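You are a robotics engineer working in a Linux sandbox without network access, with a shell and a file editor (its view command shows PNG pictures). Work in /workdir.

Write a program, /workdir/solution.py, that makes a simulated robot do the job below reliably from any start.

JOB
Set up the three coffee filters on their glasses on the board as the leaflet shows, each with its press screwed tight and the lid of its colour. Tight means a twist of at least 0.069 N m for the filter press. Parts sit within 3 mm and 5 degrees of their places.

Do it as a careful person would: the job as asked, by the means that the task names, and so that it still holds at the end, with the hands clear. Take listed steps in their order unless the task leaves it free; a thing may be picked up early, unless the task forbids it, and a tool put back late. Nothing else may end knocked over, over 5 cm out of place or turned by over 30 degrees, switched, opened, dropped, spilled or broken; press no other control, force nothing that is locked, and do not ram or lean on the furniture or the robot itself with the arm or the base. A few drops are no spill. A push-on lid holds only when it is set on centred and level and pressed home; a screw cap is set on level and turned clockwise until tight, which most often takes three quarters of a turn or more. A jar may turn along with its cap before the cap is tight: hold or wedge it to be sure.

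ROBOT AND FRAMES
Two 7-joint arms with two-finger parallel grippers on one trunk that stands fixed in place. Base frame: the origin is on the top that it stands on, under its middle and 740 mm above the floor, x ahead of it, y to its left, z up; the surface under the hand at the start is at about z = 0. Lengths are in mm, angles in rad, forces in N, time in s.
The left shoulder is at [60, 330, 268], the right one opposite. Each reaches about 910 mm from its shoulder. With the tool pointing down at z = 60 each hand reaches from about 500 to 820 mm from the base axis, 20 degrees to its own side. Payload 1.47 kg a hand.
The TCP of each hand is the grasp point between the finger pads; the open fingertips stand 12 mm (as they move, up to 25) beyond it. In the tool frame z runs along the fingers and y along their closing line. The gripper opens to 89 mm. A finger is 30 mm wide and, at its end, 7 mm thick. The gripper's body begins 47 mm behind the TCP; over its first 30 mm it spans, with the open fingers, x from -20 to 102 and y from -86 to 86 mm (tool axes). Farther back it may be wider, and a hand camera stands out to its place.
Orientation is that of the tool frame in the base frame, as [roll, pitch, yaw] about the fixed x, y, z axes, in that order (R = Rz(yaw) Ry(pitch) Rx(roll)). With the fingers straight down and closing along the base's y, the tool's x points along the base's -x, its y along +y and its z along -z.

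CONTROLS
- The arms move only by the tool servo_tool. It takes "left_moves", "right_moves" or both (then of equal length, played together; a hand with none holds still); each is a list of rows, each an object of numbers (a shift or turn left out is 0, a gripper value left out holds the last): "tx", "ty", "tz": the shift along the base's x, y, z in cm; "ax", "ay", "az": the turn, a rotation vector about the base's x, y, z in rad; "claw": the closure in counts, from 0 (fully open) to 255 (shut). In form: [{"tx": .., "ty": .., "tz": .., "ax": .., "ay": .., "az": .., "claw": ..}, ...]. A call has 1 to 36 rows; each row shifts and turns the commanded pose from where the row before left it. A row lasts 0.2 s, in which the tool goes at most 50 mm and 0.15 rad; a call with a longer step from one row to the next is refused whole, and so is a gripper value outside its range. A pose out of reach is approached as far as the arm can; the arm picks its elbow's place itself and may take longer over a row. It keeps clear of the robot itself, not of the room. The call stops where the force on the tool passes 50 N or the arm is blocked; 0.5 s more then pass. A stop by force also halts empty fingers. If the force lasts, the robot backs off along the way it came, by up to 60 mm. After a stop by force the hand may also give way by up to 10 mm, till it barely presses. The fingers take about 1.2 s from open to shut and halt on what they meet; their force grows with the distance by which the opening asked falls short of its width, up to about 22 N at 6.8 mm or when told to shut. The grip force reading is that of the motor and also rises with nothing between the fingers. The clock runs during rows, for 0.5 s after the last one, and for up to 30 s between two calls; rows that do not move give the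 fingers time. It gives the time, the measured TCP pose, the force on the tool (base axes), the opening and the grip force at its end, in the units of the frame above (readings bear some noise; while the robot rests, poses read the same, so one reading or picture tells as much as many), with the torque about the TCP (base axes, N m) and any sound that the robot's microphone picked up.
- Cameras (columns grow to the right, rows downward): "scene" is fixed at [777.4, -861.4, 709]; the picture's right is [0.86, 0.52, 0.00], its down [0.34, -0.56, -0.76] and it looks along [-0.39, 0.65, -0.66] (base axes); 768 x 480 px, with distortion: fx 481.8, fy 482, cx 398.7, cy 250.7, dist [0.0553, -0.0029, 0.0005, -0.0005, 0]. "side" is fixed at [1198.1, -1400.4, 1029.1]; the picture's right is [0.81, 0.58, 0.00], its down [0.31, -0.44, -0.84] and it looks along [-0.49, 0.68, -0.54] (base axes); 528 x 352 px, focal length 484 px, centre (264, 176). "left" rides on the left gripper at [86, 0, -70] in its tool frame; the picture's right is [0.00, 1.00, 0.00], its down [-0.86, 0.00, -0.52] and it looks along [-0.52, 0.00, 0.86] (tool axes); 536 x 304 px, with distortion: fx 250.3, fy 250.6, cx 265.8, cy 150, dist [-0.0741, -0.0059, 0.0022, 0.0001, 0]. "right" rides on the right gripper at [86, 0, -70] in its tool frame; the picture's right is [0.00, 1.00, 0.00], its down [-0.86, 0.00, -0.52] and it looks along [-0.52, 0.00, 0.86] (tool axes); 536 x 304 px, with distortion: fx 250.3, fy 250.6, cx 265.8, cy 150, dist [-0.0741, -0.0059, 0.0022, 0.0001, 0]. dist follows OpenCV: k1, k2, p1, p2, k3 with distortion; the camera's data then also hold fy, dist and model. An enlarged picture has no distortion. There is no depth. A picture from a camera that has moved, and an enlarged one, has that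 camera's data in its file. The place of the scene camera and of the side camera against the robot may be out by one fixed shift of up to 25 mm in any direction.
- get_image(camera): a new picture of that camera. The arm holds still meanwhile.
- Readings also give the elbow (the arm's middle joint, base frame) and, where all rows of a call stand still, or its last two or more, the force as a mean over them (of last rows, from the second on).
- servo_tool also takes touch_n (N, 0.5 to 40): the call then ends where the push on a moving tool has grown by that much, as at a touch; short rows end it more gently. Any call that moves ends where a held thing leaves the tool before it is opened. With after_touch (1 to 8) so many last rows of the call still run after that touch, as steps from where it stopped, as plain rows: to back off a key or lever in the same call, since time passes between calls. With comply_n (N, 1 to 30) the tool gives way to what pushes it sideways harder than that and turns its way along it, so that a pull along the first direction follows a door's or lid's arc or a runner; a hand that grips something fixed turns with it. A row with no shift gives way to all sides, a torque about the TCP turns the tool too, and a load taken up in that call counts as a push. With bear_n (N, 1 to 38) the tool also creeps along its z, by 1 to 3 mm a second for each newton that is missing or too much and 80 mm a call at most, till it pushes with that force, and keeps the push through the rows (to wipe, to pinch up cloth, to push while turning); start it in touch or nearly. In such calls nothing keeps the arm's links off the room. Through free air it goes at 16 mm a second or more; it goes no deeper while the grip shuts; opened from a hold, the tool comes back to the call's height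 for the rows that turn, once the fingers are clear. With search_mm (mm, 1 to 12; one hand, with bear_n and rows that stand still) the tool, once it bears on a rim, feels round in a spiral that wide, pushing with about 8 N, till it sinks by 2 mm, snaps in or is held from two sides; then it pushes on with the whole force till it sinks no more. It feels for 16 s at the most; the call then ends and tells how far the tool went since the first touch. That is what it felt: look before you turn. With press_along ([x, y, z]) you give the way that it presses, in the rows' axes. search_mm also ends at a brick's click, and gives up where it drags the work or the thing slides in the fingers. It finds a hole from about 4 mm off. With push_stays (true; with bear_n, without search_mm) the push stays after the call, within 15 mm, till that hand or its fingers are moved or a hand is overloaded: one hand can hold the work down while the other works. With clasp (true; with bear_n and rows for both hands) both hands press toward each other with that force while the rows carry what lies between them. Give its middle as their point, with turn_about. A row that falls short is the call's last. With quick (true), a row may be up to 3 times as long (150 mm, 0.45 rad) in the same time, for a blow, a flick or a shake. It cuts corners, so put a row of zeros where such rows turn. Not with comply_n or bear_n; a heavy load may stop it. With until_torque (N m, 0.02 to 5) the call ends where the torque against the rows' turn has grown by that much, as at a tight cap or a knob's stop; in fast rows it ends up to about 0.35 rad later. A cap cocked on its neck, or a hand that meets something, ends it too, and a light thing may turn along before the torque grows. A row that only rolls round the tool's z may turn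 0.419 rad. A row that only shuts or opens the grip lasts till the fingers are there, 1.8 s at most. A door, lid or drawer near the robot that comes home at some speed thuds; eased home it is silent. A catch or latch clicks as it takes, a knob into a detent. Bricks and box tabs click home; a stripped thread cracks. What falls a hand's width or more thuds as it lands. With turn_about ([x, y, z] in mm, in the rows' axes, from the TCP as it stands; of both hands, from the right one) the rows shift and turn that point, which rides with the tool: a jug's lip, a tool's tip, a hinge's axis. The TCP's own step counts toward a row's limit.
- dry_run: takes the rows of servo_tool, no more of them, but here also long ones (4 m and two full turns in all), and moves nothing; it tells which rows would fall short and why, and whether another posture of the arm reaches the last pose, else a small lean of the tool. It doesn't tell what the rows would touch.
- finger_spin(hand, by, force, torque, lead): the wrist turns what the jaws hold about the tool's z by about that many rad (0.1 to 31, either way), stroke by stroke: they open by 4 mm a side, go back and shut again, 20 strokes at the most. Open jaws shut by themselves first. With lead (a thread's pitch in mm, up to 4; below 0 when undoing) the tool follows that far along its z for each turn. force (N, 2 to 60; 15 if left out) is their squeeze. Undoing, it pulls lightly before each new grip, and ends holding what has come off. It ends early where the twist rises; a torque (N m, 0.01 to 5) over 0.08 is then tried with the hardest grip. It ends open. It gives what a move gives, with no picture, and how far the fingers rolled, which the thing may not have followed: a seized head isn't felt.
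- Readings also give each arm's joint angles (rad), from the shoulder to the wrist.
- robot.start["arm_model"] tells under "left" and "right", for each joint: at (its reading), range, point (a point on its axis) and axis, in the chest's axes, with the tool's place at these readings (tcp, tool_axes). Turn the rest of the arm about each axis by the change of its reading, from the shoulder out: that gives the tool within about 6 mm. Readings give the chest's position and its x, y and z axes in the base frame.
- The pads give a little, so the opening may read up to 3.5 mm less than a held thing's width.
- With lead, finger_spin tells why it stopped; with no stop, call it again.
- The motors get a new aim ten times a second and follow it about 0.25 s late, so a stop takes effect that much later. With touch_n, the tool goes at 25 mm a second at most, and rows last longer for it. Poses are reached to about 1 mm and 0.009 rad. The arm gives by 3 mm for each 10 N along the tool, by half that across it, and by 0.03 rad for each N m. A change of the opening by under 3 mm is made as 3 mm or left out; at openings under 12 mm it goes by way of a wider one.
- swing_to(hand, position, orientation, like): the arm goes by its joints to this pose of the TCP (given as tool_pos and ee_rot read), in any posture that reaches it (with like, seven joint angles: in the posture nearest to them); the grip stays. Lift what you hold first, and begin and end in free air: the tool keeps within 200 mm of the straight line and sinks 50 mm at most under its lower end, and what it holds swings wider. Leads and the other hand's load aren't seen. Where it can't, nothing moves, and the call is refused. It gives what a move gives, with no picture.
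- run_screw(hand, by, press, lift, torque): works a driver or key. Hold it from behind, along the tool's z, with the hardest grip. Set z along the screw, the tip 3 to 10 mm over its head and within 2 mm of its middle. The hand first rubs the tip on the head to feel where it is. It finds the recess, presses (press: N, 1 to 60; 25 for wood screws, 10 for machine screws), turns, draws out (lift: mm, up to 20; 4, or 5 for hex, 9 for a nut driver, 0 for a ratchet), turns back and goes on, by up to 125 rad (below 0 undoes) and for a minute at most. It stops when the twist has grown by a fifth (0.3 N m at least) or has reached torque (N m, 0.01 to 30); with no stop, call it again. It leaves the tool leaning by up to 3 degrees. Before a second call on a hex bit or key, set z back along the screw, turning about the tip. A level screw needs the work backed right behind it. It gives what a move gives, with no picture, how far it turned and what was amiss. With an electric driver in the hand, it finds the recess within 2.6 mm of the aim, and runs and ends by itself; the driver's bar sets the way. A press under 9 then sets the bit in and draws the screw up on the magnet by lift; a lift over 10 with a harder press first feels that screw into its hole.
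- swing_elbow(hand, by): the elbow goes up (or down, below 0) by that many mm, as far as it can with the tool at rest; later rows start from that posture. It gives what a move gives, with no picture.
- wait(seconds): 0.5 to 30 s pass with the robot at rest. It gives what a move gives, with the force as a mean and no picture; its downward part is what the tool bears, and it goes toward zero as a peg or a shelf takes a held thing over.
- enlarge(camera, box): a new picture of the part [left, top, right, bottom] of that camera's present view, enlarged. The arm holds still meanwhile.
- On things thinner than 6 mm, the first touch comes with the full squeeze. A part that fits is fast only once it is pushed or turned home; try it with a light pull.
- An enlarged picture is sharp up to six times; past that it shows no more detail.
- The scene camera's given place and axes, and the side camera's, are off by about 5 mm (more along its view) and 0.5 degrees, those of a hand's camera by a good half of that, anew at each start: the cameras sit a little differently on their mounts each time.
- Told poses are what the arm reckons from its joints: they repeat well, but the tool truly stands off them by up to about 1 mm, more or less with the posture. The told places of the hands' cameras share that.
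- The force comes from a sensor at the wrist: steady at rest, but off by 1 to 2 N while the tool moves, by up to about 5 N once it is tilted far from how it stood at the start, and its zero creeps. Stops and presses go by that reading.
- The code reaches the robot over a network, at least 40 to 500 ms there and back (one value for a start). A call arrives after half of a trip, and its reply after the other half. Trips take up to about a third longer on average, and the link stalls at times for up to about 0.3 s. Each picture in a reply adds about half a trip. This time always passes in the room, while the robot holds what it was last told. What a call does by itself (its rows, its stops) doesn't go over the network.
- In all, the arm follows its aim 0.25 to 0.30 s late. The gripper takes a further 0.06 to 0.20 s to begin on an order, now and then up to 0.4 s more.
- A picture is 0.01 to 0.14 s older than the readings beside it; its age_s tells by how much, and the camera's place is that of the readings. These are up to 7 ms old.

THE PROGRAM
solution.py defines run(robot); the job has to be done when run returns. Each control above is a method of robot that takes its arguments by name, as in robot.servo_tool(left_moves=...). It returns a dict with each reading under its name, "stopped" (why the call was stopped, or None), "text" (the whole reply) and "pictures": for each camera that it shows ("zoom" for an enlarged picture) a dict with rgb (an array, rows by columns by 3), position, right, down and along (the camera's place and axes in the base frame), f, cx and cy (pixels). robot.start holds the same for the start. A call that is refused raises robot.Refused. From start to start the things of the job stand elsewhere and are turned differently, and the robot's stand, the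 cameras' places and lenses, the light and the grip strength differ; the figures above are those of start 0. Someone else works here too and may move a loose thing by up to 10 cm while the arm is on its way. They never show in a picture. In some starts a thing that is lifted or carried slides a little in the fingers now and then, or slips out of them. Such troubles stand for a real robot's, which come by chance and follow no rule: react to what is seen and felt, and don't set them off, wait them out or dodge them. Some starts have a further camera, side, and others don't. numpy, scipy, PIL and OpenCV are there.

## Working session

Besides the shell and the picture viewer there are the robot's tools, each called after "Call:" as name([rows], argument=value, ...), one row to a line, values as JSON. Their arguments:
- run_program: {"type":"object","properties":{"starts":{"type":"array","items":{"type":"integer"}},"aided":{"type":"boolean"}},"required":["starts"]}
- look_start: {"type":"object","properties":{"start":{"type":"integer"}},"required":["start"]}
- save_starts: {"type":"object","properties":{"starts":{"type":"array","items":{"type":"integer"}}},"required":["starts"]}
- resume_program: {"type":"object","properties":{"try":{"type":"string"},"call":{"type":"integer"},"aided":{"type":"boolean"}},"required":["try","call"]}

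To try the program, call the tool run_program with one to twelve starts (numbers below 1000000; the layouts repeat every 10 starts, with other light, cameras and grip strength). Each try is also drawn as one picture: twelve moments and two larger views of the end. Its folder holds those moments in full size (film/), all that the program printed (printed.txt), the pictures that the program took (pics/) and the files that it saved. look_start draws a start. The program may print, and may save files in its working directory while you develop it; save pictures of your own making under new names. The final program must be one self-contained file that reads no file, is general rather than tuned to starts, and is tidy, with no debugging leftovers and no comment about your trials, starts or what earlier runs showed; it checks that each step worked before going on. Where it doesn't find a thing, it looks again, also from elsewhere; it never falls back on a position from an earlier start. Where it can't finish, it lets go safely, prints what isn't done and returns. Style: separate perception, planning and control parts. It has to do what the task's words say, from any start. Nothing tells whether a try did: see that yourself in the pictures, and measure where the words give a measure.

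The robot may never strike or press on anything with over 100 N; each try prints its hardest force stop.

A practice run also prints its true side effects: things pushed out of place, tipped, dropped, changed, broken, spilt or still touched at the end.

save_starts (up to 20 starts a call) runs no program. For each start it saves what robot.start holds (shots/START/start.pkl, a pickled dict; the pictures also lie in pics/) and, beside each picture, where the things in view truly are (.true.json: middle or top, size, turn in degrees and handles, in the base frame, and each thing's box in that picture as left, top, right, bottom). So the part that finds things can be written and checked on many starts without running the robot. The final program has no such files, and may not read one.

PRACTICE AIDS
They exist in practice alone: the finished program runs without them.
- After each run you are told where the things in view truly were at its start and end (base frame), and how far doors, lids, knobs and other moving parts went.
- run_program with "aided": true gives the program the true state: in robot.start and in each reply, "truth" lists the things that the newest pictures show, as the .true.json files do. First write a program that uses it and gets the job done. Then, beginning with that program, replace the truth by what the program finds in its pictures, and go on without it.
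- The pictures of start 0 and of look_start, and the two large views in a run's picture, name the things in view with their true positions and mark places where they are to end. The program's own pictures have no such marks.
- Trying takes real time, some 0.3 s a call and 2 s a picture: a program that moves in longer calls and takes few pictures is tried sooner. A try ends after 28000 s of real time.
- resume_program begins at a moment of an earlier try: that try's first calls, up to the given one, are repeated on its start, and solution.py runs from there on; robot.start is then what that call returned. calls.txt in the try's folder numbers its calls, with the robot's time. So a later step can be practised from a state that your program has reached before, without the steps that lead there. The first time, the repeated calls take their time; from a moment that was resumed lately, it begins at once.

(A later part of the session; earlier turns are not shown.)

```bash
cd /workdir && cat src/34_find.py src/37_fit.py
```

```text
# ======================================================================================
# Perception: finding the leaflet, the board and the parts by their colours
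# ======================================================================================

def seen_mean(values):
    """The mean over the last axis of the values in sight, and which share of them is."""
    seen = np.isfinite(values)
    return np.where(seen, values, 0).sum(-1) / np.maximum(seen.sum(-1), 1), seen.mean(-1)


def lattice(*axes):
    return np.stack(np.meshgrid(*axes, indexing="ij"), -1).reshape(-1, len(axes)).astype(float)


def climb(score, start, steps, rounds):
    """Follows a score uphill on ever finer lattices: the best arguments and their score."""
    offsets = lattice(*[(0, -1, 1)] * len(start)) * steps
    for _ in range(rounds):
        for _ in range(6):
            scores = score(start + offsets)
            start = start + offsets[np.argmax(scores)]
            if np.argmax(scores) == 0:
                break
        offsets = offsets / 2
    return start, scores.max()


def placed(poses, points):
    """Points given in a thing's own axes, for each (x, y, yaw) of that thing."""
    x, y, yaw = poses.T[..., None]
    c, s = np.cos(yaw), np.sin(yaw)
    return np.stack([x + c * points[:, 0] - s * points[:, 1], y + s * points[:, 0] + c * points[:, 1],
                     points[:, 2] + 0 * x], -1)


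class Pattern:
    """A rigid thing on the table, as two sets of points that must each show their paint."""

    def __init__(self, first, second, anchor):
        self.patches, self.anchor = (first, second), np.array([anchor], float)

    def score(self, views, poses, stride=1):
        total, weight = 0, 0.3
        for view in views:
            (a, a_seen), (b, b_seen) = (seen_mean(view.read(paint, placed(poses, points[::stride])))
                                        for paint, points in self.patches)
            total, weight = total + a * b * a_seen * b_seen, weight + a_seen * b_seen
        return total / weight

    def find(self, views):
        """The best (x, y, yaw) and its score. The anchor is a point with the first paint."""
        ground = ground_grid(12).reshape(-1, 3)
        votes, _ = seen_mean(np.stack([view.read(self.patches[0][0], ground + self.anchor * UP) for view in views], -1))
        spots = ground[np.argsort(-votes)[:min(2500, max(1, np.sum(votes > 0.3)))]]
        poses = lattice(np.zeros(1), np.zeros(1), np.arange(48) * np.pi / 24)
        poses[:, :2] = -placed(poses, self.anchor)[:, 0, :2]
        poses = (spots[:, None] + poses).reshape(-1, 3)
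        poses = poses[np.argsort(-self.score(views, poses, 7))[:3000]]
        return self.refine(views, poses[np.argmax(self.score(views, poses))])

    def refine(self, views, pose):
        return climb(lambda poses: self.score(views, poses), pose, np.array([8, 8, 0.05]), 4)


def leaflet_pattern():
    """The three dark boards printed on the leaflet, and the blank paper about them."""
    dark = np.vstack([lattice(np.linspace(60, 189, 10), (51, 89)), lattice((61, 103, 146, 188), (62, 78)),
                      np.linspace((-186, 202), (-120, 183), 8), np.linspace((-80, 58), (20, 27), 8)])
    blank = np.vstack([lattice(np.linspace(62, 190, 7), (25, 39, 101, 115)), lattice((48, 204), (52, 70, 88)),
                       np.linspace((-176, 220), (-116, 204), 5), np.linspace((-192, 184), (-132, 163), 5),
                       np.linspace((-88, 42), (-10, 15), 5), lattice((70, 130, 190), (288,))])
    flat = Leaflet(np.zeros(3), 0.0)
    return Pattern(("wood", flat.at(*dark.T)), ("paper", flat.at(*blank.T)), flat.at(103, 70))


def board_pattern():
    """The board's top and the table about it."""
    inside = np.vstack([lattice(np.linspace(-145, 145, 13), (-45, 45), (20,)),
                        lattice((-145, -135, -45, 45, 135, 145), (-22, 0, 22), (20,))])
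    outside = np.vstack([lattice(np.linspace(-145, 145, 13), (-62, 62), (10,)),
                         lattice((-163, 163), np.linspace(-45, 45, 9), (10,))])
    return Pattern(("wood", inside), ("table", outside), (45, 0, 20))


LEAFLET_PATTERN, BOARD_PATTERN = leaflet_pattern(), board_pattern()
PANEL = np.array([[81.0, 70.0], [124.5, 70.0], [168.0, 70.0]])


def read_colours(view, leaflet):
    """The colours of the three filters in the leaflet's view from above, left to right; or None."""
    spots = PANEL[:, None] + 8 * heading(np.arange(12) * np.pi / 6)[:, :2]
    points = leaflet.at(spots[..., 0], spots[..., 1])
    shares = np.array([np.nan_to_num(view.read(colour, points)).mean(-1) for colour in COLOURS])
    rows, columns = linear_sum_assignment(-shares.T)
    return [COLOURS[i] for i in columns] if shares[columns, rows].min() > 0.25 else None


@lru_cache(None)
def silhouettes(shape):
    """Offsets from the middle that lie inside and just outside the outline, for every 10 degrees of view."""
    inside, outside = [], []
    for angle in np.radians(np.arange(0, 181, 10)):
        mask = np.zeros((161, 161), np.uint8)
        for z in np.arange(0.25, shape.height, 0.5):
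            radius = shape.radius_at(z)
            cv2.ellipse(mask, (80, round(80 + (z - shape.height / 2) * np.sin(angle))),
                        (round(radius), round(radius * abs(np.cos(angle)))), 0, 0, 360, 1, -1)
        beyond = ndimage.distance_transform_edt(mask == 0) - ndimage.distance_transform_edt(mask)
        for points, chosen in ((inside, beyond < -2.5), (outside, (beyond > 4) & (beyond < 9))):
            offsets = np.argwhere(chosen)[:, ::-1] - 80.0
            points.append(offsets[(np.arange(40) * 0.618034 % 1 * len(offsets)).astype(int)])
    return np.array(inside), np.array(outside)


def likeness(view, shape, colour, middles, axis=UP):
    """How well a part at each of these places explains the picture (up to 1), and how well it is seen."""
    rays = unit(view.position - middles)
    across = unit(np.cross(axis, rays) + 1e-6)
    plane = np.stack([across, np.cross(rays, across)], -2)
    which = np.round(np.degrees(np.arccos(np.clip(np.sum(rays * axis, -1), -1, 1))) / 10).astype(int)
    inside, outside = (view.read(colour, middles[:, None] + offsets[which] @ plane) for offsets in silhouettes(shape))
    behind = np.sort(outside, -1)[np.arange(len(outside)), np.isfinite(outside).sum(-1) // 2, None]
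    (covered, seen), (spilled, seen_about) = (seen_mean(ramp(v - behind, 0.04, 0.16)) for v in (inside, outside))
    return covered - spilled, ramp(seen, 0.5, 0.9) * ramp(seen_about, 0.3, 0.7)


KINDS = [(GLASS, "pale"), (PRESS, "pale")] + [(shape, colour) for shape in (CUP, LID) for colour in COLOURS]


class Chart:
    """Gathers from views, for each spot of the table, the evidence that a part stands there."""
    STEP = 4

    def __init__(self, table):
        low, high = table.min(0), table.max(0)
        x, y = np.meshgrid(*(np.arange(low[i], high[i], self.STEP) for i in (0, 1)), indexing="ij")
        self.ground = np.stack([x, y, 0 * x], -1)
        self.on_table = within(table, self.ground, 15)
        self.evidence = {kind: np.zeros(x.shape) for kind in KINDS}
        self.looks = {kind: np.zeros(x.shape) for kind in KINDS}

    def add(self, view):
        for shape, colour in KINDS:
            middles = self.ground + shape.height / 2 * UP
            core = view.read(colour, middles)
            seen = ndimage.uniform_filter(np.isfinite(core).astype(float), 9)
            sharp = ramp(view.pixels_per_mm(middles) * unit(view.position - middles)[..., 2], 0.15, 0.4)
            weight, score = ramp(seen, 0.7, 1) * sharp, np.zeros(core.shape)
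            darkest = ndimage.minimum_filter(ndimage.uniform_filter(np.nan_to_num(core, nan=1), 3), 25)
            likely = (ndimage.uniform_filter(np.nan_to_num(core), 7) - darkest > 0.09) & self.on_table & (weight > 0)
            if likely.any():
                score[likely], share = likeness(view, shape, colour, middles[likely])
                weight[likely] *= share
            self.evidence[shape, colour] += weight * np.maximum(score, 0)
            self.looks[shape, colour] += weight

    def looks_at(self, points):
        """How many good looks these points of the table have had."""
        cells = (points - self.ground[0, 0])[..., 1::-1] / self.STEP
        return np.nan_to_num(sample(np.minimum.reduce(list(self.looks.values())), cells))

    def parts(self, least=0.3):
        """The parts that the evidence points to, the surest first, each with its score and its count of looks."""
        found = []
        for kind in KINDS:
            score = self.evidence[kind] / (self.looks[kind] + 0.25)
            peaks = (score > least) & (score == ndimage.maximum_filter(score, 9))
            found += [(Thing(*kind, self.ground[i]), score[i], self.looks[kind][i]) for i in zip(*np.nonzero(peaks))]
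        kept = []
        for entry in sorted(found, key=lambda entry: -entry[1]):
            if not any(overlap(entry[0], thing) for thing, _, _ in kept):
                kept.append(entry)
        return kept


def overlap(one, another):
    return np.linalg.norm((one.middle - another.middle)[:2]) < 0.8 * (one.shape.radius + another.shape.radius)


def within(corners, points, margin):
    """Which points lie at least so far inside a convex outline."""
    outward = heading(np.arange(72) * np.pi / 36)
    return np.all(points @ outward.T < (corners @ outward.T).max(0) - margin, -1)


# ======================================================================================
# Perception: measuring a thing by its edges
# ======================================================================================

def edges(view, thing):
    """Points on those rims and sides of a thing that the camera faces, with their directions."""
    shape, frame = thing.shape, frame_along(thing.axis)
    eye = (view.position - thing.foot) @ frame
    points, directions = [], []
    for radius, z in shape.rims:
        angles = np.linspace(0, 2 * np.pi, int(2.5 * radius), endpoint=False)
        points.append(radius * heading(angles) + z * UP)
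        directions.append(heading(angles + np.pi / 2))
    for (low_radius, low), (high_radius, high) in zip(shape.outline, shape.outline[1:]):
        if high - low < 3:
            continue
        z, slope = np.arange(low + 1, high, 2.5), (high_radius - low_radius) / (high - low)
        radius = low_radius + slope * (z - low)
        cosine = (radius + slope * (eye[2] - z)) / (np.hypot(*eye[:2]) + 1e-6)
        z, radius, cosine = (x[np.abs(cosine) < 1] for x in (z, radius, cosine))
        for sign in (-1, 1):
            outward = heading(np.arctan2(eye[1], eye[0]) + sign * np.arccos(cosine))
            points.append(radius[:, None] * outward + z[:, None] * UP)
            directions.append(slope * outward + UP)
    points, directions = np.vstack(points), np.vstack(directions)
    if shape is not GLASS:
        way = points[:, None] + np.arange(1.5, 80, 1.0)[:, None] * unit(eye - points)[:, None]
        facing = np.all(np.hypot(way[..., 0], way[..., 1]) > shape.radius_at(way[..., 2]) - 0.4, 1)
        points, directions = points[facing], directions[facing]
    return thing.foot + points @ frame.T, directions @ frame.T


def edge_field(view, blur):
    """Per pixel, a vector at twice the angle of the edge there, of length near 1 on a clear edge."""
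    smooth = cv2.GaussianBlur(view.light, (0, 0), blur)
    gx, gy = (cv2.Sobel(smooth, cv2.CV_32F, *order, scale=blur / 8) for order in ((1, 0), (0, 1)))
    doubled = np.stack([(gy * gy - gx * gx).sum(-1), -2 * (gx * gy).sum(-1)], -1)
    strength = np.sqrt(np.linalg.norm(doubled, axis=-1)) + 1e-6
    nearby = ndimage.maximum_filter(strength, int(4 * blur) | 1)
    return (doubled / (strength * (nearby + 0.02))[..., None]).astype(np.float32)


def fit(view, thing, shifts, tilts=(), pivot=None):
    """Moves a thing till its edges lie on the picture's: the moved thing and the match (0 to 1).

    shifts holds (direction, range in mm) and tilts (axis through the pivot, range in rad).
    """
    pivot = thing.middle if pivot is None else pivot
    moves = np.array([[*d, 0, 0, 0] for d, _ in shifts] + [[0, 0, 0, *(0.025 * a)] for a, _ in tilts], float)
    ranges = np.array([r for _, r in shifts] + [r / 0.025 for _, r in tilts])
    match = 0.0
    for blur, coarse in ((0.7, True), (0.35, False), (0.35, False)):
        points, directions = edges(view, thing)
        seen = view.sees(points)
        if seen.sum() < 0.3 * len(seen):
            return thing, 0.0
        points, directions = points[seen], directions[seen]
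        pixels = view.project(points)
        along = unit(view.project(points + 0.1 * directions) - pixels)
        expected = np.column_stack([along[:, 0] ** 2 - along[:, 1] ** 2, 2 * along[:, 0] * along[:, 1]])
        motion = np.array([view.project(points + move[:3] + np.cross(move[3:], points - pivot)) - pixels
                           for move in moves])
        field = edge_field(view, max(0.8, blur * view.pixels_per_mm(thing.middle)))

        def score(amounts):
            found = np.nan_to_num(sample(field, pixels + np.tensordot(amounts, motion, 1)))
            return np.mean(np.sum(found * expected, -1), -1)

        start = np.zeros(len(moves))
        if coarse:
            trials = lattice(*(np.arange(-int(r), int(r) + 1) for r in ranges))
            start = trials[np.argmax(score(trials))]
        amounts, match = climb(score, start, 0.5, 1 if coarse else 4)
        shift, rotation = amounts @ moves[:, :3], turn(amounts @ moves[:, 3:])
        thing = replace(thing, foot=pivot + shift + rotation @ (thing.foot - pivot), axis=rotation @ thing.axis)
    return thing, match


GOOD_MATCH = 0.25


def measure(view, thing, reach):
    """A thing found again within so many mm at its known height, or None."""
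    found, match = fit(view, thing, [((1, 0, 0), reach), ((0, 1, 0), reach)])
    return found if match > GOOD_MATCH else None


def calibrate(views, rings):
    """Sets the mount error that these views share so that all agree on the rings; returns the rings.

    The priors are the stated errors of a hand's camera. Returns None if too few rings are seen.
    """
    error = views[0].mount_error
    prior = np.array([3.0, 3.0, 3.0, 0.005, 0.005, 0.005])
    for reach in (12, 3):
        sightings = [(view, i, view.project(found.top)) for view in views for i, ring in enumerate(rings)
                     if (found := measure(view, ring, reach))]
        if len(sightings) < 8 or len({i for _, i, _ in sightings}) < len(rings):
            return None

        def misses(unknowns):
            error[:] = unknowns[:6] * prior
            tops = np.column_stack([unknowns[6:].reshape(-1, 2), [ring.top[2] for ring in rings]])
            off = [(view.project(tops[i]) - pixel) / view.pixels_per_mm(tops[i]) for view, i, pixel in sightings]
            return np.concatenate([*off, 0.25 * unknowns[:6]])

        start = np.concatenate([error / prior, *(ring.foot[:2] for ring in rings)])
        solution = least_squares(misses, start, loss="soft_l1", f_scale=0.7).x
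        misses(solution)
        rings = [replace(ring, foot=np.append(xy, RING.seat)) for ring, xy in zip(rings, solution[6:].reshape(-1, 2))]
    return rings
```

```bash
cd /workdir && cat src/40_kin.py src/50_plan.py
```

```text
# ======================================================================================
# Planning: kinematics, obstacles, routes
# ======================================================================================

FULL_GAP = 88.9
CAMERA_IN_TOOL = np.array([86.0, 0.0, -70.0])
CAMERA_AXES = np.array([[0.0, 1.0, 0.0], [-0.856, 0.0, -0.517], [-0.517, 0.0, 0.856]])


def fingertip_reach(gap):
    """How far the fingertips stand beyond the TCP at this opening."""
    return np.sqrt(55.0 ** 2 - (gap / 2 - 9.0) ** 2) - 29.9


def hand_spheres(gap):
    """Spheres (x, y, z, radius) that cover the hand, in the tool frame."""
    tip, half = fingertip_reach(gap), gap / 2
    spheres = [(0, 0, -175, 46), (86, 0, -70, 22), (66, 0, -98, 15), (46, 0, -124, 15), (-42, 0, -104, 26)]
    for side in (-1, 1):
        for x in (-11, 0, 11):
            spheres += [(x, side * (half + 3.5), tip - 5, 5), (x, side * (half + 4), tip - 15, 6),
                        (x, side * (half + 6), tip - 27, 7)]
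        spheres += [(0, side * (half + 12), tip - 42, 15), (0, side * (half + 26), tip - 60, 16),
                    (0, side * (half / 2 + 31), tip / 2 - 76, 16), (0, side * 18, -68, 22),
                    (0, side * 26, -100, 40), (0, side * 16, -132, 42)]
    return np.array(spheres, float)


class Arm:
    """Batched kinematics of one arm, from the model that the robot gives."""

    def __init__(self, model, chest):
        self.lower, self.upper = np.array(model["range"], float).T
        self.points = np.array(model["point"], float) + chest
        self.axes = unit(model["axis"])
        self.tcp = np.array(model["tcp"], float) + chest
        self.tool = Rotation.from_matrix(np.array(model["tool_axes"], float).T).as_matrix()
        self.points, self.axes, self.tcp, self.tool = (
            x[0] for x in self._chain(-np.array([model["at"]], float)))
        self.shoulder = self.points[0]
        self.sense = np.sign(self.axes[0, 2])

    def _chain(self, q):
        rot, shift = np.broadcast_to(np.eye(3), (len(q), 3, 3)), np.zeros((len(q), 3))
        points, axes = [], []
        for point, axis, angle in zip(self.points, self.axes, q.T):
            points.append(rot @ point + shift)
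            axes.append(rot @ axis)
            cross = np.cross(np.eye(3), axis)
            rot = rot @ (np.eye(3) + np.sin(angle)[:, None, None] * cross
                         + (1 - np.cos(angle))[:, None, None] * (cross @ cross))
            shift = points[-1] - rot @ point
        return np.stack(points, 1), np.stack(axes, 1), rot @ self.tcp + shift, rot @ self.tool

    def pose(self, q):
        _, _, position, axes = self._chain(np.atleast_2d(q))
        return (position, axes) if np.ndim(q) == 2 else (position[0], axes[0])

    def jacobian(self, q):
        """Tool speed by joint speed, in metres and rad, with the tool's pose."""
        points, axes, position, tool = self._chain(q)
        columns = np.concatenate([np.cross(axes, position[:, None] - points) / 1000, axes], 2)
        return columns.transpose(0, 2, 1), position, tool

    def follow(self, q, position, axes, steps=4, weights=np.ones(7)):
        """The least joint motion to these poses, as the servo makes it, and whether it gets there."""
        for _ in range(steps):
            jac, at, tool = self.jacobian(q)
            miss = np.concatenate([(position - at) / 1000, turn_between(tool, axes)], 1)
            weighted = (jac * weights).transpose(0, 2, 1)
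            damping = (1e-6 + 0.02 * np.sum(miss ** 2, 1))[:, None, None] * np.eye(6)
            step = (weighted @ np.linalg.solve(jac @ weighted + damping, miss[..., None]))[..., 0]
            q = q + step / np.maximum(1, np.abs(step).max(1, keepdims=True) / 0.4)
        at, tool = self.pose(q)
        there = (np.linalg.norm(position - at, axis=1) < 1) & (np.linalg.norm(turn_between(tool, axes), axis=1) < 0.01)
        return q, there

    def solve(self, position, axes, swivel=0.0):
        """Elbow-up postures for these poses; swivel is the upper arm's twist."""
        position, axes = np.atleast_2d(position), np.reshape(axes, (-1, 3, 3))
        flange = position - 247 * axes[:, :, 2] - self.shoulder
        bearing = np.arctan2(flange[:, 1], flange[:, 0])
        ahead = heading(bearing)
        lean = np.arctan2(np.sum(axes[:, :, 2] * ahead, 1), -axes[:, 2, 2])
        out = np.hypot(flange[:, 0], flange[:, 1]) - 76 * np.cos(lean)
        up = flange[:, 2] - 76 * np.sin(lean)
        upper, fore = 297.7, 351.2
        span = np.clip(np.hypot(out, up), 140, 645)
        bend = np.arccos((span ** 2 - upper ** 2 - fore ** 2) / (2 * upper * fore))
        q = np.zeros((len(position), 7))
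        q[:, 2] = swivel
        q[:, 0] = self.sense * bearing - 0.8 * q[:, 2]
        q[:, 1] = np.arctan2(out, up) - np.arctan2(fore * np.sin(bend), upper + fore * np.cos(bend)) - 0.177
        q[:, 3] = bend + 0.4
        q[:, 5] = np.pi - lean - q[:, 1] - q[:, 3]
        side = np.cross(ahead, UP)
        q[:, 6] = self.sense * np.arctan2(np.sum(axes[:, :, 1] * ahead, 1), np.sum(axes[:, :, 1] * side, 1)) * -1
        q, _ = self.follow(q, position, axes, 8, np.array([1, 1, 0.01, 1, 1, 1, 1]))
        q, there = self.follow(q, position, axes, 6)
        q[:, 6] = wrap(q[:, 6])
        return q, there & self.within_limits(q)

    def raised(self, first, last):
        """Postures with the hand high and pointing down, for these angles of the first and last joint."""
        reach, height = np.array([[270, 400], [270, 480], [350, 330], [350, 460], [470, 400]], float).T
        position = self.shoulder * FLAT + np.column_stack([reach, 0 * reach, height])
        plain, found = self.solve(position, tool_axes(0 * reach, 0))
        q = np.repeat(plain[found][None], len(first), 0)
        q[..., 0], q[..., 6] = first[:, None], np.reshape(last, (-1, 1))
        return q.reshape(-1, 7)

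    def within_limits(self, q):
        inside = np.all((q > self.lower + 0.1) & (q < self.upper - 0.1), -1)
        return inside & (q[..., 3] > 0.62)

    def agility(self, q):
        """The smallest singular value of the Jacobian: near zero the servo cannot follow."""
        return np.linalg.svd(self.jacobian(q)[0], compute_uv=False)[:, -1]

    def spheres(self, q, tool_spheres):
        """Centres and radii of the links' spheres, and those of the hand's."""
        points, _, position, axes = self._chain(q)
        shoulder, upper, elbow, wrist, flange = (points[:, i] for i in (1, 2, 3, 5, 6))
        links = [(shoulder + (upper - shoulder) * 0.3, 80), (shoulder + (upper - shoulder) * 0.65, 65),
                 (elbow, 85), (elbow + (wrist - elbow) * 0.25, 90), (elbow + (wrist - elbow) * 0.5, 70),
                 (elbow + (wrist - elbow) * 0.75, 70), (wrist, 75), (flange - 85 * axes[:, :, 2], 58),
                 (flange - 35 * axes[:, :, 2], 50)]
        hand = position[:, None] + tool_spheres[:, :3] @ axes.transpose(0, 2, 1)
        return ((np.stack([c for c, _ in links], 1), np.array([r for _, r in links], float)),
                (hand, tool_spheres[:, 3]))

    def bulk(self, q):
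        """Centres and radii of a few spheres that cover the whole arm."""
        links, hand = self.spheres(q, np.array([[15.0, 0, -25, 95], [15, 0, -95, 100]]))
        return np.concatenate([links[0], hand[0]], 1), np.concatenate([links[1], hand[1]])


def _outside(*excess):
    """Signed distance to a body, given how far a point is beyond each of its pairs of faces."""
    return np.sqrt(sum(np.maximum(e, 0) ** 2 for e in excess)) + np.minimum(np.maximum.reduce(excess), 0)


def upright_cylinder(centre, radius, top):
    return lambda p: _outside(np.hypot(p[..., 0] - centre[0], p[..., 1] - centre[1]) - radius, p[..., 2] - top)


def box(centre, yaw, half):
    axes = turn(UP * yaw)
    return lambda p: _outside(*np.moveaxis(np.abs((p - centre) @ axes) - half, -1, 0))


def capsule(start, end, radius):
    start, along = np.array(start, float), np.array(end, float) - start

    def distance(p):
        share = np.clip((p - start) @ along / (along @ along + 1e-9), 0, 1)
        return np.linalg.norm(p - start - share[..., None] * along, axis=-1) - radius
    return distance


def half_space(point, normal):
    return lambda p: (p - point) @ normal


def intersection(*bodies):
    return lambda p: np.maximum.reduce([body(p) for body in bodies])


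def balls(centres, radii):
    def distance(p):
        squared = np.sum(p ** 2, -1)[..., None] - 2 * p @ centres.T + np.sum(centres ** 2, -1)
        return (np.sqrt(np.maximum(squared, 0)) - radii).min(-1)
    return distance


def distance_to(bodies, points):
    return np.minimum.reduce([body(points) for body in bodies])


MAST = [upright_cylinder((0, 0), 51, 44), upright_cylinder((0, 0), 40, 90),
        box(np.array([-26.0, 0, 91]), 0.0, np.array([96, 28, 13])),
        capsule((-3, 0, 100), (-165, 0, 710), 22), capsule((-165, 0, 750), (-130, 0, 860), 70)]


class Space:
    """What one arm, with what its hand holds, has to keep clear of."""

    def __init__(self, arm, bodies, gap=FULL_GAP, load=None):
        self.arm, self.bodies = arm, bodies
        self.tool = hand_spheres(gap) if load is None else np.vstack([hand_spheres(gap), load])
        self.own_base = upright_cylinder(arm.shoulder, 64, 335)

    def clearance(self, q):
        """The least distance of the hand to anything; the links count as 10 mm thicker."""
        (links, link_radii), (hand, hand_radii) = self.arm.spheres(q, self.tool)
        centres, radii = np.concatenate([links, hand], 1), np.concatenate([link_radii + 10, hand_radii])
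        nearest = (distance_to(self.bodies, centres[:, 1:]) - radii[1:]).min(1)
        own = (self.own_base(centres[:, 6:]) - radii[6:]).min(1)
        folded = np.linalg.norm(centres[:, 6:, None] - links[:, None, :2], axis=-1) - radii[6:, None] - 55
        return np.minimum.reduce([nearest, own, folded.min((1, 2))])

    def slide(self, q, shift, spacing=15.0):
        """Moves the tool in a straight line as the servo would: end postures and least clearance."""
        position, axes = self.arm.pose(q)
        count = int(np.ceil(np.linalg.norm(shift, axis=-1).max() / spacing))
        least = self.clearance(q)
        for share in np.arange(1, count + 1) / max(count, 1):
            q, there = self.arm.follow(q, position + share * shift, axes, 2)
            least = np.where(there & self.arm.within_limits(q), np.minimum(least, self.clearance(q)), -99.0)
        return q, least

    def route(self, start, goal, margin=25.0):
        """Postures that lead from start to goal on straight joint paths, or None."""
        ends = np.array([start, goal])
        end_room = np.minimum(self.clearance(ends) - 2, margin)
        end_places = self.arm.pose(ends)[0]

        def passable(a, b):
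            path = np.linspace(a, b, int(np.abs(b - a).max() / 0.03) + 3)
            places = self.arm.pose(path)[0]
            away = np.linalg.norm(places[:, None] - end_places, axis=-1)
            needed = np.minimum((end_room + 0.15 * away).min(1), margin)
            chord = capsule(places[0], places[-1], 0)(places).max()
            sag = min(places[0, 2], places[-1, 2]) - places[:, 2].min()
            return chord < 170 and sag < 35 and np.all(self.clearance(path) >= needed)

        if passable(start, goal):
            return [goal]
        nodes = np.vstack([ends, self._stepping_stones(start, goal, margin)])
        cost = np.linalg.norm((nodes[:, None] - nodes) * [1.5, 1.5, 1, 1, 0.6, 0.6, 0.4], axis=-1) + 0.4
        queue, done = [(0.0, 0.0, [0])], set()
        for _ in range(1500):
            if not queue:
                break
            _, spent, path = heapq.heappop(queue)
            if path[-1] in done or (len(path) > 1 and not passable(nodes[path[-2]], nodes[path[-1]])):
                continue
            if path[-1] == 1:
                return list(nodes[path[1:]])
            done.add(path[-1])
            for i in set(range(len(nodes))) - done:
                so_far = spent + cost[path[-1], i]
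                heapq.heappush(queue, (so_far + (cost[i, 1] if i != 1 else 0), so_far, path + [i]))
        return None

    def _stepping_stones(self, start, goal, margin):
        """Free postures over and beside the way from start to goal."""
        between = np.linspace(start, goal, 5)
        position, axes = self.arm.pose(between)
        outward = unit((position - self.arm.shoulder) * FLAT)
        stones = [between[1:-1], self.arm.raised(between[:, 0], between[:, 6])]
        for lift in (0, 50, 110, 190, 290):
            for out in (0, -90, 90):
                q, there = self.arm.follow(between, position + lift * UP + out * outward, axes, 12)
                if lift or out:
                    stones.append(q[there & self.arm.within_limits(q)])
        stones = np.vstack(stones)
        return stones[self.clearance(stones) > margin]


# ======================================================================================
# Planning: what is known, and the postures for looking, moving parts and turning
# ======================================================================================

@dataclass(eq=False)
class Station:
    """One ring of the board, followed in stack by the parts that stand in it."""
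    stack: list
    colour: str = ""
    tight: bool = False

    @property
    def ring(self):
        return self.stack[0]

    @property
    def socket(self):
        """The thing whose rim the next part goes into."""
        return [thing for thing in self.stack if thing.shape is not PRESS][-1]

    def holds(self, shape):
        return any(thing.shape is shape for thing in self.stack)

    def seat(self, shape):
        """Where the foot of the next part belongs."""
        return np.append(self.socket.foot[:2], shape.seat)


@dataclass
class World:
    table: np.ndarray           # corners of the table as far as it has been seen
    open_air: np.ndarray        # points that the robot filled at the start
    leaflet: Leaflet = None
    stations: list = field(default_factory=list)
    loose: list = field(default_factory=list)
    unknown_below: float = 280  # up to this height there may be things that have not been found yet

    def wall(self):
        """A wall may stand along any edge of the table, till the leaflet shows which is the far one."""
        yaws = np.arange(72) * np.pi / 36
        if self.leaflet:
            yaws = self.leaflet.yaw + np.pi / 2 + np.linspace(-0.5, 0.5, 21)
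        outward = heading(yaws)
        limits = (np.vstack([self.table, self.open_air]) @ outward.T).max(0) + 15
        return lambda p: (limits - p @ outward.T).min(-1)

    def tall_bodies(self):
        if not self.leaflet:
            return list(MAST)
        leaflet, height = self.leaflet, LEAFLET_SLANT * np.cos(LEAFLET_LEAN)
        stand = box(leaflet.foot + leaflet.back * LEAFLET_DEPTH / 2, leaflet.yaw,
                    np.array([LEAFLET_WIDTH / 2 + 8, LEAFLET_DEPTH / 2 + 8, height + 6]))
        return MAST + [intersection(stand, half_space(leaflet.foot + 6 * leaflet.normal, leaflet.normal))]

    def board(self):
        if not self.stations:
            return []
        first, last = self.stations[0].ring.foot, self.stations[-1].ring.foot
        return [box((first + last) / 2 * FLAT, np.arctan2(*(last - first)[1::-1]), np.append(BOARD_HALF, RING.seat))]

    def bodies(self, without=()):
        things = [body for thing in self.things() if thing not in without for body in solid(thing)]
        return self.tall_bodies() + self.board() + things + [self.wall(), half_space(UP * self.unknown_below, UP)]

    def things(self):
        return self.loose + [thing for station in self.stations for thing in station.stack]


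@dataclass
class Hold:
    """How a part sits between the pads: the hand's tilt when the part is upright, and its foot (tool frame)."""
    shape: Shape
    tilt: float
    foot: np.ndarray

    @classmethod
    def planned(cls, shape, tilt):
        """The part's axis crosses the pads near their lowest corner, which stays at its lowest grip."""
        up = np.array([np.sin(tilt), 0, -np.cos(tilt)])
        tip = fingertip_reach(shape.width)
        aside = -np.tanh(tilt / 0.3) * (7 if shape.grip_depth < 10 else 0)
        crossing = np.array([aside, 0, tip - shape.grip_depth])
        corner = np.array([-15 * np.sign(tilt), 0, tip])
        return cls(shape, tilt, crossing - up * ((crossing - corner) @ up + shape.lowest_grip))

    @property
    def axis(self):
        return np.array([np.sin(self.tilt), 0, -np.cos(self.tilt)])

    def tool_pose(self, foot, yaw):
        """Where the tool is when the part stands upright on this point."""
        axes = tool_axes(yaw, self.tilt)
        return foot - axes @ self.foot, axes

    def thing(self, colour, position, axes):
        return Thing(self.shape, colour, position + axes @ self.foot, axes @ self.axis)

    def spheres(self):
        points = skin(Thing(self.shape, "", self.foot, self.axis))
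        return np.column_stack([points, np.full(len(points), 3.0)])


def solid(thing):
    """Bodies that cover a thing."""
    if thing.axis[2] > 0.98:
        return [upright_cylinder(thing.foot, radius, thing.foot[2] + top) for radius, top in thing.shape.hull]
    return [capsule(thing.at(12), thing.at(thing.shape.height - 12), thing.shape.radius + 3)]


def skin(thing):
    """Points all over a thing's outer side."""
    heights = np.linspace(1, thing.shape.height - 1, 4)
    radii = np.array([max(r for r, top in thing.shape.hull if top >= z) for z in heights])
    around = heading(np.arange(10) * np.pi / 5) @ frame_along(thing.axis).T
    return (thing.at(heights)[:, None] + radii[:, None, None] * around).reshape(-1, 3)


@dataclass
class Pick:
    side: str
    part: Thing
    hold: Hold
    yaw: float
    posture: np.ndarray     # from where the hand looks, and then goes in along its fingers
    lift: np.ndarray
    lifted: np.ndarray      # the posture after that lift
    merit: float


@dataclass
class Place:
    yaw: float
    posture: np.ndarray     # from where the hand sees both the part and its seat
    hover: float            # the height of the part's foot over the other stacks
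    merit: float


class Planner:
    SWIVELS = (0.0, 0.6, -0.6, 1.2, -1.2)
    TILTS = np.radians([0, 15, 30, -15, 42, 52, -30, 62])
    AMPLE = 22.0            # clearance beyond which more is no gain
    LEAST = 3.0

    def __init__(self, world, arms):
        self.world, self.arms = world, arms

    def other_arm(self, side, posture):
        arm = self.arms[other(side)]
        centres, radii = arm.bulk(posture[None])
        return [balls(centres[0], radii), upright_cylinder(arm.shoulder, 64, 335)]

    def space(self, side, other_posture, gap=FULL_GAP, hold=None, without=()):
        bodies = self.world.bodies(without) + self.other_arm(side, other_posture)
        return Space(self.arms[side], bodies, gap, hold.spheres() if hold else None)

    def postures(self, side, position, axes, swivels=SWIVELS):
        """Postures for some of these poses, and the index of the pose for each."""
        arm = self.arms[side]
        index = np.repeat(np.arange(len(axes)), len(swivels))
        position = np.broadcast_to(position, (len(axes), 3))
        q, found = arm.solve(position[index], axes[index], np.tile(swivels, len(axes)))
        q, index = q[found], index[found]
        agile = arm.agility(q) > 0.035 if len(q) else []
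        return q[agile], index[agile]

    def merit(self, clearance, q, start):
        """Room counts most; then a short way, a plain elbow and a wrist far from its stops."""
        merit = (np.minimum(clearance, self.AMPLE) - 0.7 * travel(start, q) - 1.5 * np.abs(q[:, 2])
                 - 6 * np.maximum(np.abs(q[:, 6]) - 2.4, 0))
        return np.where(clearance >= self.LEAST, merit, -np.inf)

    def rest(self, side, posture):
        """A posture that leaves the table to the other arm."""
        arm, partner = self.arms[side], self.arms[other(side)]
        q = arm.raised(np.radians(np.arange(-132, 133, 12)), np.clip(posture[6], -2, 2))
        centres, radii = arm.bulk(q)
        crowding = 0
        for thing in self.world.things():
            above = thing.foot * FLAT + 480 * UP
            work = [capsule(partner.shoulder + 280 * UP, above, 0), capsule(above, thing.foot, 0)]
            crowding += np.maximum(260 - (distance_to(work, centres) - radii).min(1), 0) ** 2 / 1000
        room = Space(arm, self.world.bodies()).clearance(q)
        return q[np.argmax(20 * np.minimum(room, 35) - crowding - 3 * travel(posture, q))]

    def viewpoints(self, side, other_posture, targets, distance, tilts):
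        """Free postures that aim the camera at one of the targets, with the camera's places and axes."""
        index, yaw, tilt = lattice(np.arange(len(targets)), np.arange(12) * np.pi / 6, tilts).T
        axes, targets = tool_axes(yaw, tilt), targets[index.astype(int)]
        cameras = targets - distance * axes @ CAMERA_AXES[2]
        q, which = self.postures(side, cameras - axes @ CAMERA_IN_TOOL, axes, (0.0, 0.7, -0.7))
        if len(q):
            good = self.space(side, other_posture).clearance(q) > 25
            good &= self.in_sight(side, other_posture, cameras[which], targets[which])
            q, which = q[good], which[good]
        return q, cameras[which], CAMERA_AXES @ axes[which].transpose(0, 2, 1)

    def in_sight(self, side, other_posture, cameras, points):
        blocks = (self.world.tall_bodies() + self.other_arm(side, other_posture)
                  + [upright_cylinder(self.arms[side].shoulder, 60, 335)])
        shares = np.linspace(0.1, 0.92, 11)[:, None]
        rays = cameras[..., None, :] + shares * (points - cameras)[..., None, :]
        return distance_to(blocks, rays).min(-1) > 8

    def pick(self, side, start, other_posture, part, tilt):
        """The best way for this hand to take a standing part with this tilt, or None."""
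        hold, shape = Hold.planned(part.shape, tilt), part.shape
        yaws = np.radians(np.arange(0, 360, 12))
        position, axes = hold.tool_pose(part.foot, yaws)
        q, which = self.postures(side, position, axes)
        space = self.space(side, other_posture, open_gap(shape), without=[part])
        if len(q):
            free = space.clearance(q) >= self.LEAST
            q, which = q[free], which[free]
        if not len(q):
            return None
        fingers = axes[which][:, :, 2]
        backed, room = space.slide(q, -approach_length(hold) * fingers)
        lifts = np.stack([np.broadcast_to(LIFT * UP, fingers.shape), -LIFT * fingers])
        path = skin(part) + UNSEAT * UP + np.linspace(0, 1, 7)[:, None, None, None, None] * lifts[:, :, None]
        loaded = distance_to(space.bodies, path).min((0, 3))
        lifted, lift_room = map(np.stack, zip(*(space.slide(q, UNSEAT * UP + lift, 25) for lift in lifts)))
        lift_room = np.where(loaded >= min(loaded[:, 0].max() - 1, 5), lift_room, -99) + [[0.5], [0]]
        merit = self.merit(np.minimum(room, lift_room.max(0)), backed, start)
        best = np.argmax(merit)
        if merit[best] == -np.inf:
            return None
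        way = lift_room[:, best].argmax(), best
        return Pick(side, part, hold, yaws[which[best]], backed[best], lifts[way], lifted[way], merit[best])

    def place(self, side, start, other_posture, hold, seat, below=(), without=()):
        """The best way to set the held part on this seat, or None. below is the stack under it."""
        yaws = np.radians(np.arange(0, 360, 12))
        position, axes = hold.tool_pose(seat, yaws)
        q, which = self.postures(side, position, axes)
        space = self.space(side, other_posture, release_gap(hold.shape), without=[*below, *without])
        if len(q):
            free = space.clearance(q) >= self.LEAST
            q, which = q[free], which[free]
        if not len(q):
            return None
        tops = [thing.top[2] for station in self.world.stations for thing in station.stack]
        hover = max(max(tops) + 28, seat[2] + 60)
        q, room = space.slide(q, (hover - seat[2]) * UP, 20)
        camera = (CAMERA_IN_TOOL - hold.foot) @ tool_axes(0, hold.tilt).T + hover * UP
        sight = tool_axes(0, hold.tilt) @ [-np.sin(0.25), 0, np.cos(0.25)]
        target = below[-1].top[2] if below else seat[2]
        aside = np.clip(camera[0] + sight[0] / sight[2] * (target - camera[2]), 0, 110)
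        q, more_room = space.slide(q, -aside * heading(yaws[which]), 25)
        loaded = self.space(side, other_posture, hold.shape.width, hold, without).clearance(q)
        merit = self.merit(np.minimum.reduce([room, more_room, loaded]), q, start)
        best = np.argmax(merit)
        return Place(yaws[which[best]], q[best], hover, merit[best]) if merit[best] > -np.inf else None

    def transfer(self, moves, starts, rests, busy):
        """Of these (part, station) pairs, the one to do next and its pick; or None.

        starts and rests give each arm's present and resting posture; busy is the arm that worked last.
        """
        best, best_merit = None, -np.inf
        for part, station in moves:
            for tilt in self.TILTS:
                for side in (busy, other(busy)):
                    penalty = 6 * abs(tilt) + 2 * (side != busy)
                    if self.AMPLE - penalty - 3 <= best_merit:
                        continue
                    pick = self.pick(side, starts[side], rests[other(side)], part, tilt)
                    place = pick and self.place(side, pick.lifted, rests[other(side)], pick.hold,
                                                station.seat(part.shape), station.stack, [part])
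                    merit = min(pick.merit, place.merit) - penalty if place else -np.inf
                    if merit > best_merit and self.connected(starts[side], rests[other(side)], pick, place):
                        best, best_merit = (pick, station), merit
            if best_merit > 9:
                break
        return best

    def connected(self, start, other_posture, pick, place):
        shape = pick.part.shape
        empty = self.space(pick.side, other_posture, open_gap(shape))
        loaded = self.space(pick.side, other_posture, shape.width, pick.hold, [pick.part])
        return bool(empty.route(start, pick.posture) and loaded.route(pick.lifted, place.posture))

    def turning(self, side, start, other_posture, station):
        """A posture over the press's knob, the tool's yaw there, and how far it can turn clockwise."""
        step = 0.2
        yaws = np.arange(-np.pi, np.pi, step)
        working = station.stack[-1].top + fingertip_reach(0) * UP
        q, which = self.postures(side, working, tool_axes(yaws, 0))
        if not len(q):
            return None
        arm, space = self.arms[side], self.space(side, other_posture, 0, without=station.stack)
        above, room = space.slide(q, TURNING_HOVER * UP, 20)
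        able, stroke = room > 12, np.zeros(len(q))
        for i in range(1, 24):
            q, there = arm.follow(q, working, tool_axes(yaws[which] - i * step, 0), 2)
            able &= there & (np.abs(q[:, 6]) < 2.75) & arm.within_limits(q) & (space.clearance(q) > 12)
            stroke += step * able
        merit = self.merit(room, above, start) + 8 * stroke
        best = np.argmax(np.where(stroke > 0.7, merit, -np.inf))
        return (above[best], yaws[which[best]], stroke[best]) if stroke[best] > 0.7 else None


UNSEAT, LIFT, TURNING_HOVER = 12.0, 70.0, 40.0


def other(side):
    return HANDS[side == HANDS[0]]


def travel(start, q):
    return np.abs((q - start) * [1.5, 1.5, 1, 1, 0.7, 0.7, 0.7]).max(-1)


def open_gap(shape):
    return shape.width + 17


def release_gap(shape):
    return shape.width + 14


def standoff(hold):
    """How far back along its fingers the hand must be for the fingertips to be clear of the part."""
    points = skin(Thing(hold.shape, "", hold.foot, hold.axis))
    return fingertip_reach(open_gap(hold.shape)) - points[np.abs(points[:, 0]) < 20, 2].min() + 8


def approach_length(hold):
    return standoff(hold) + 35
```

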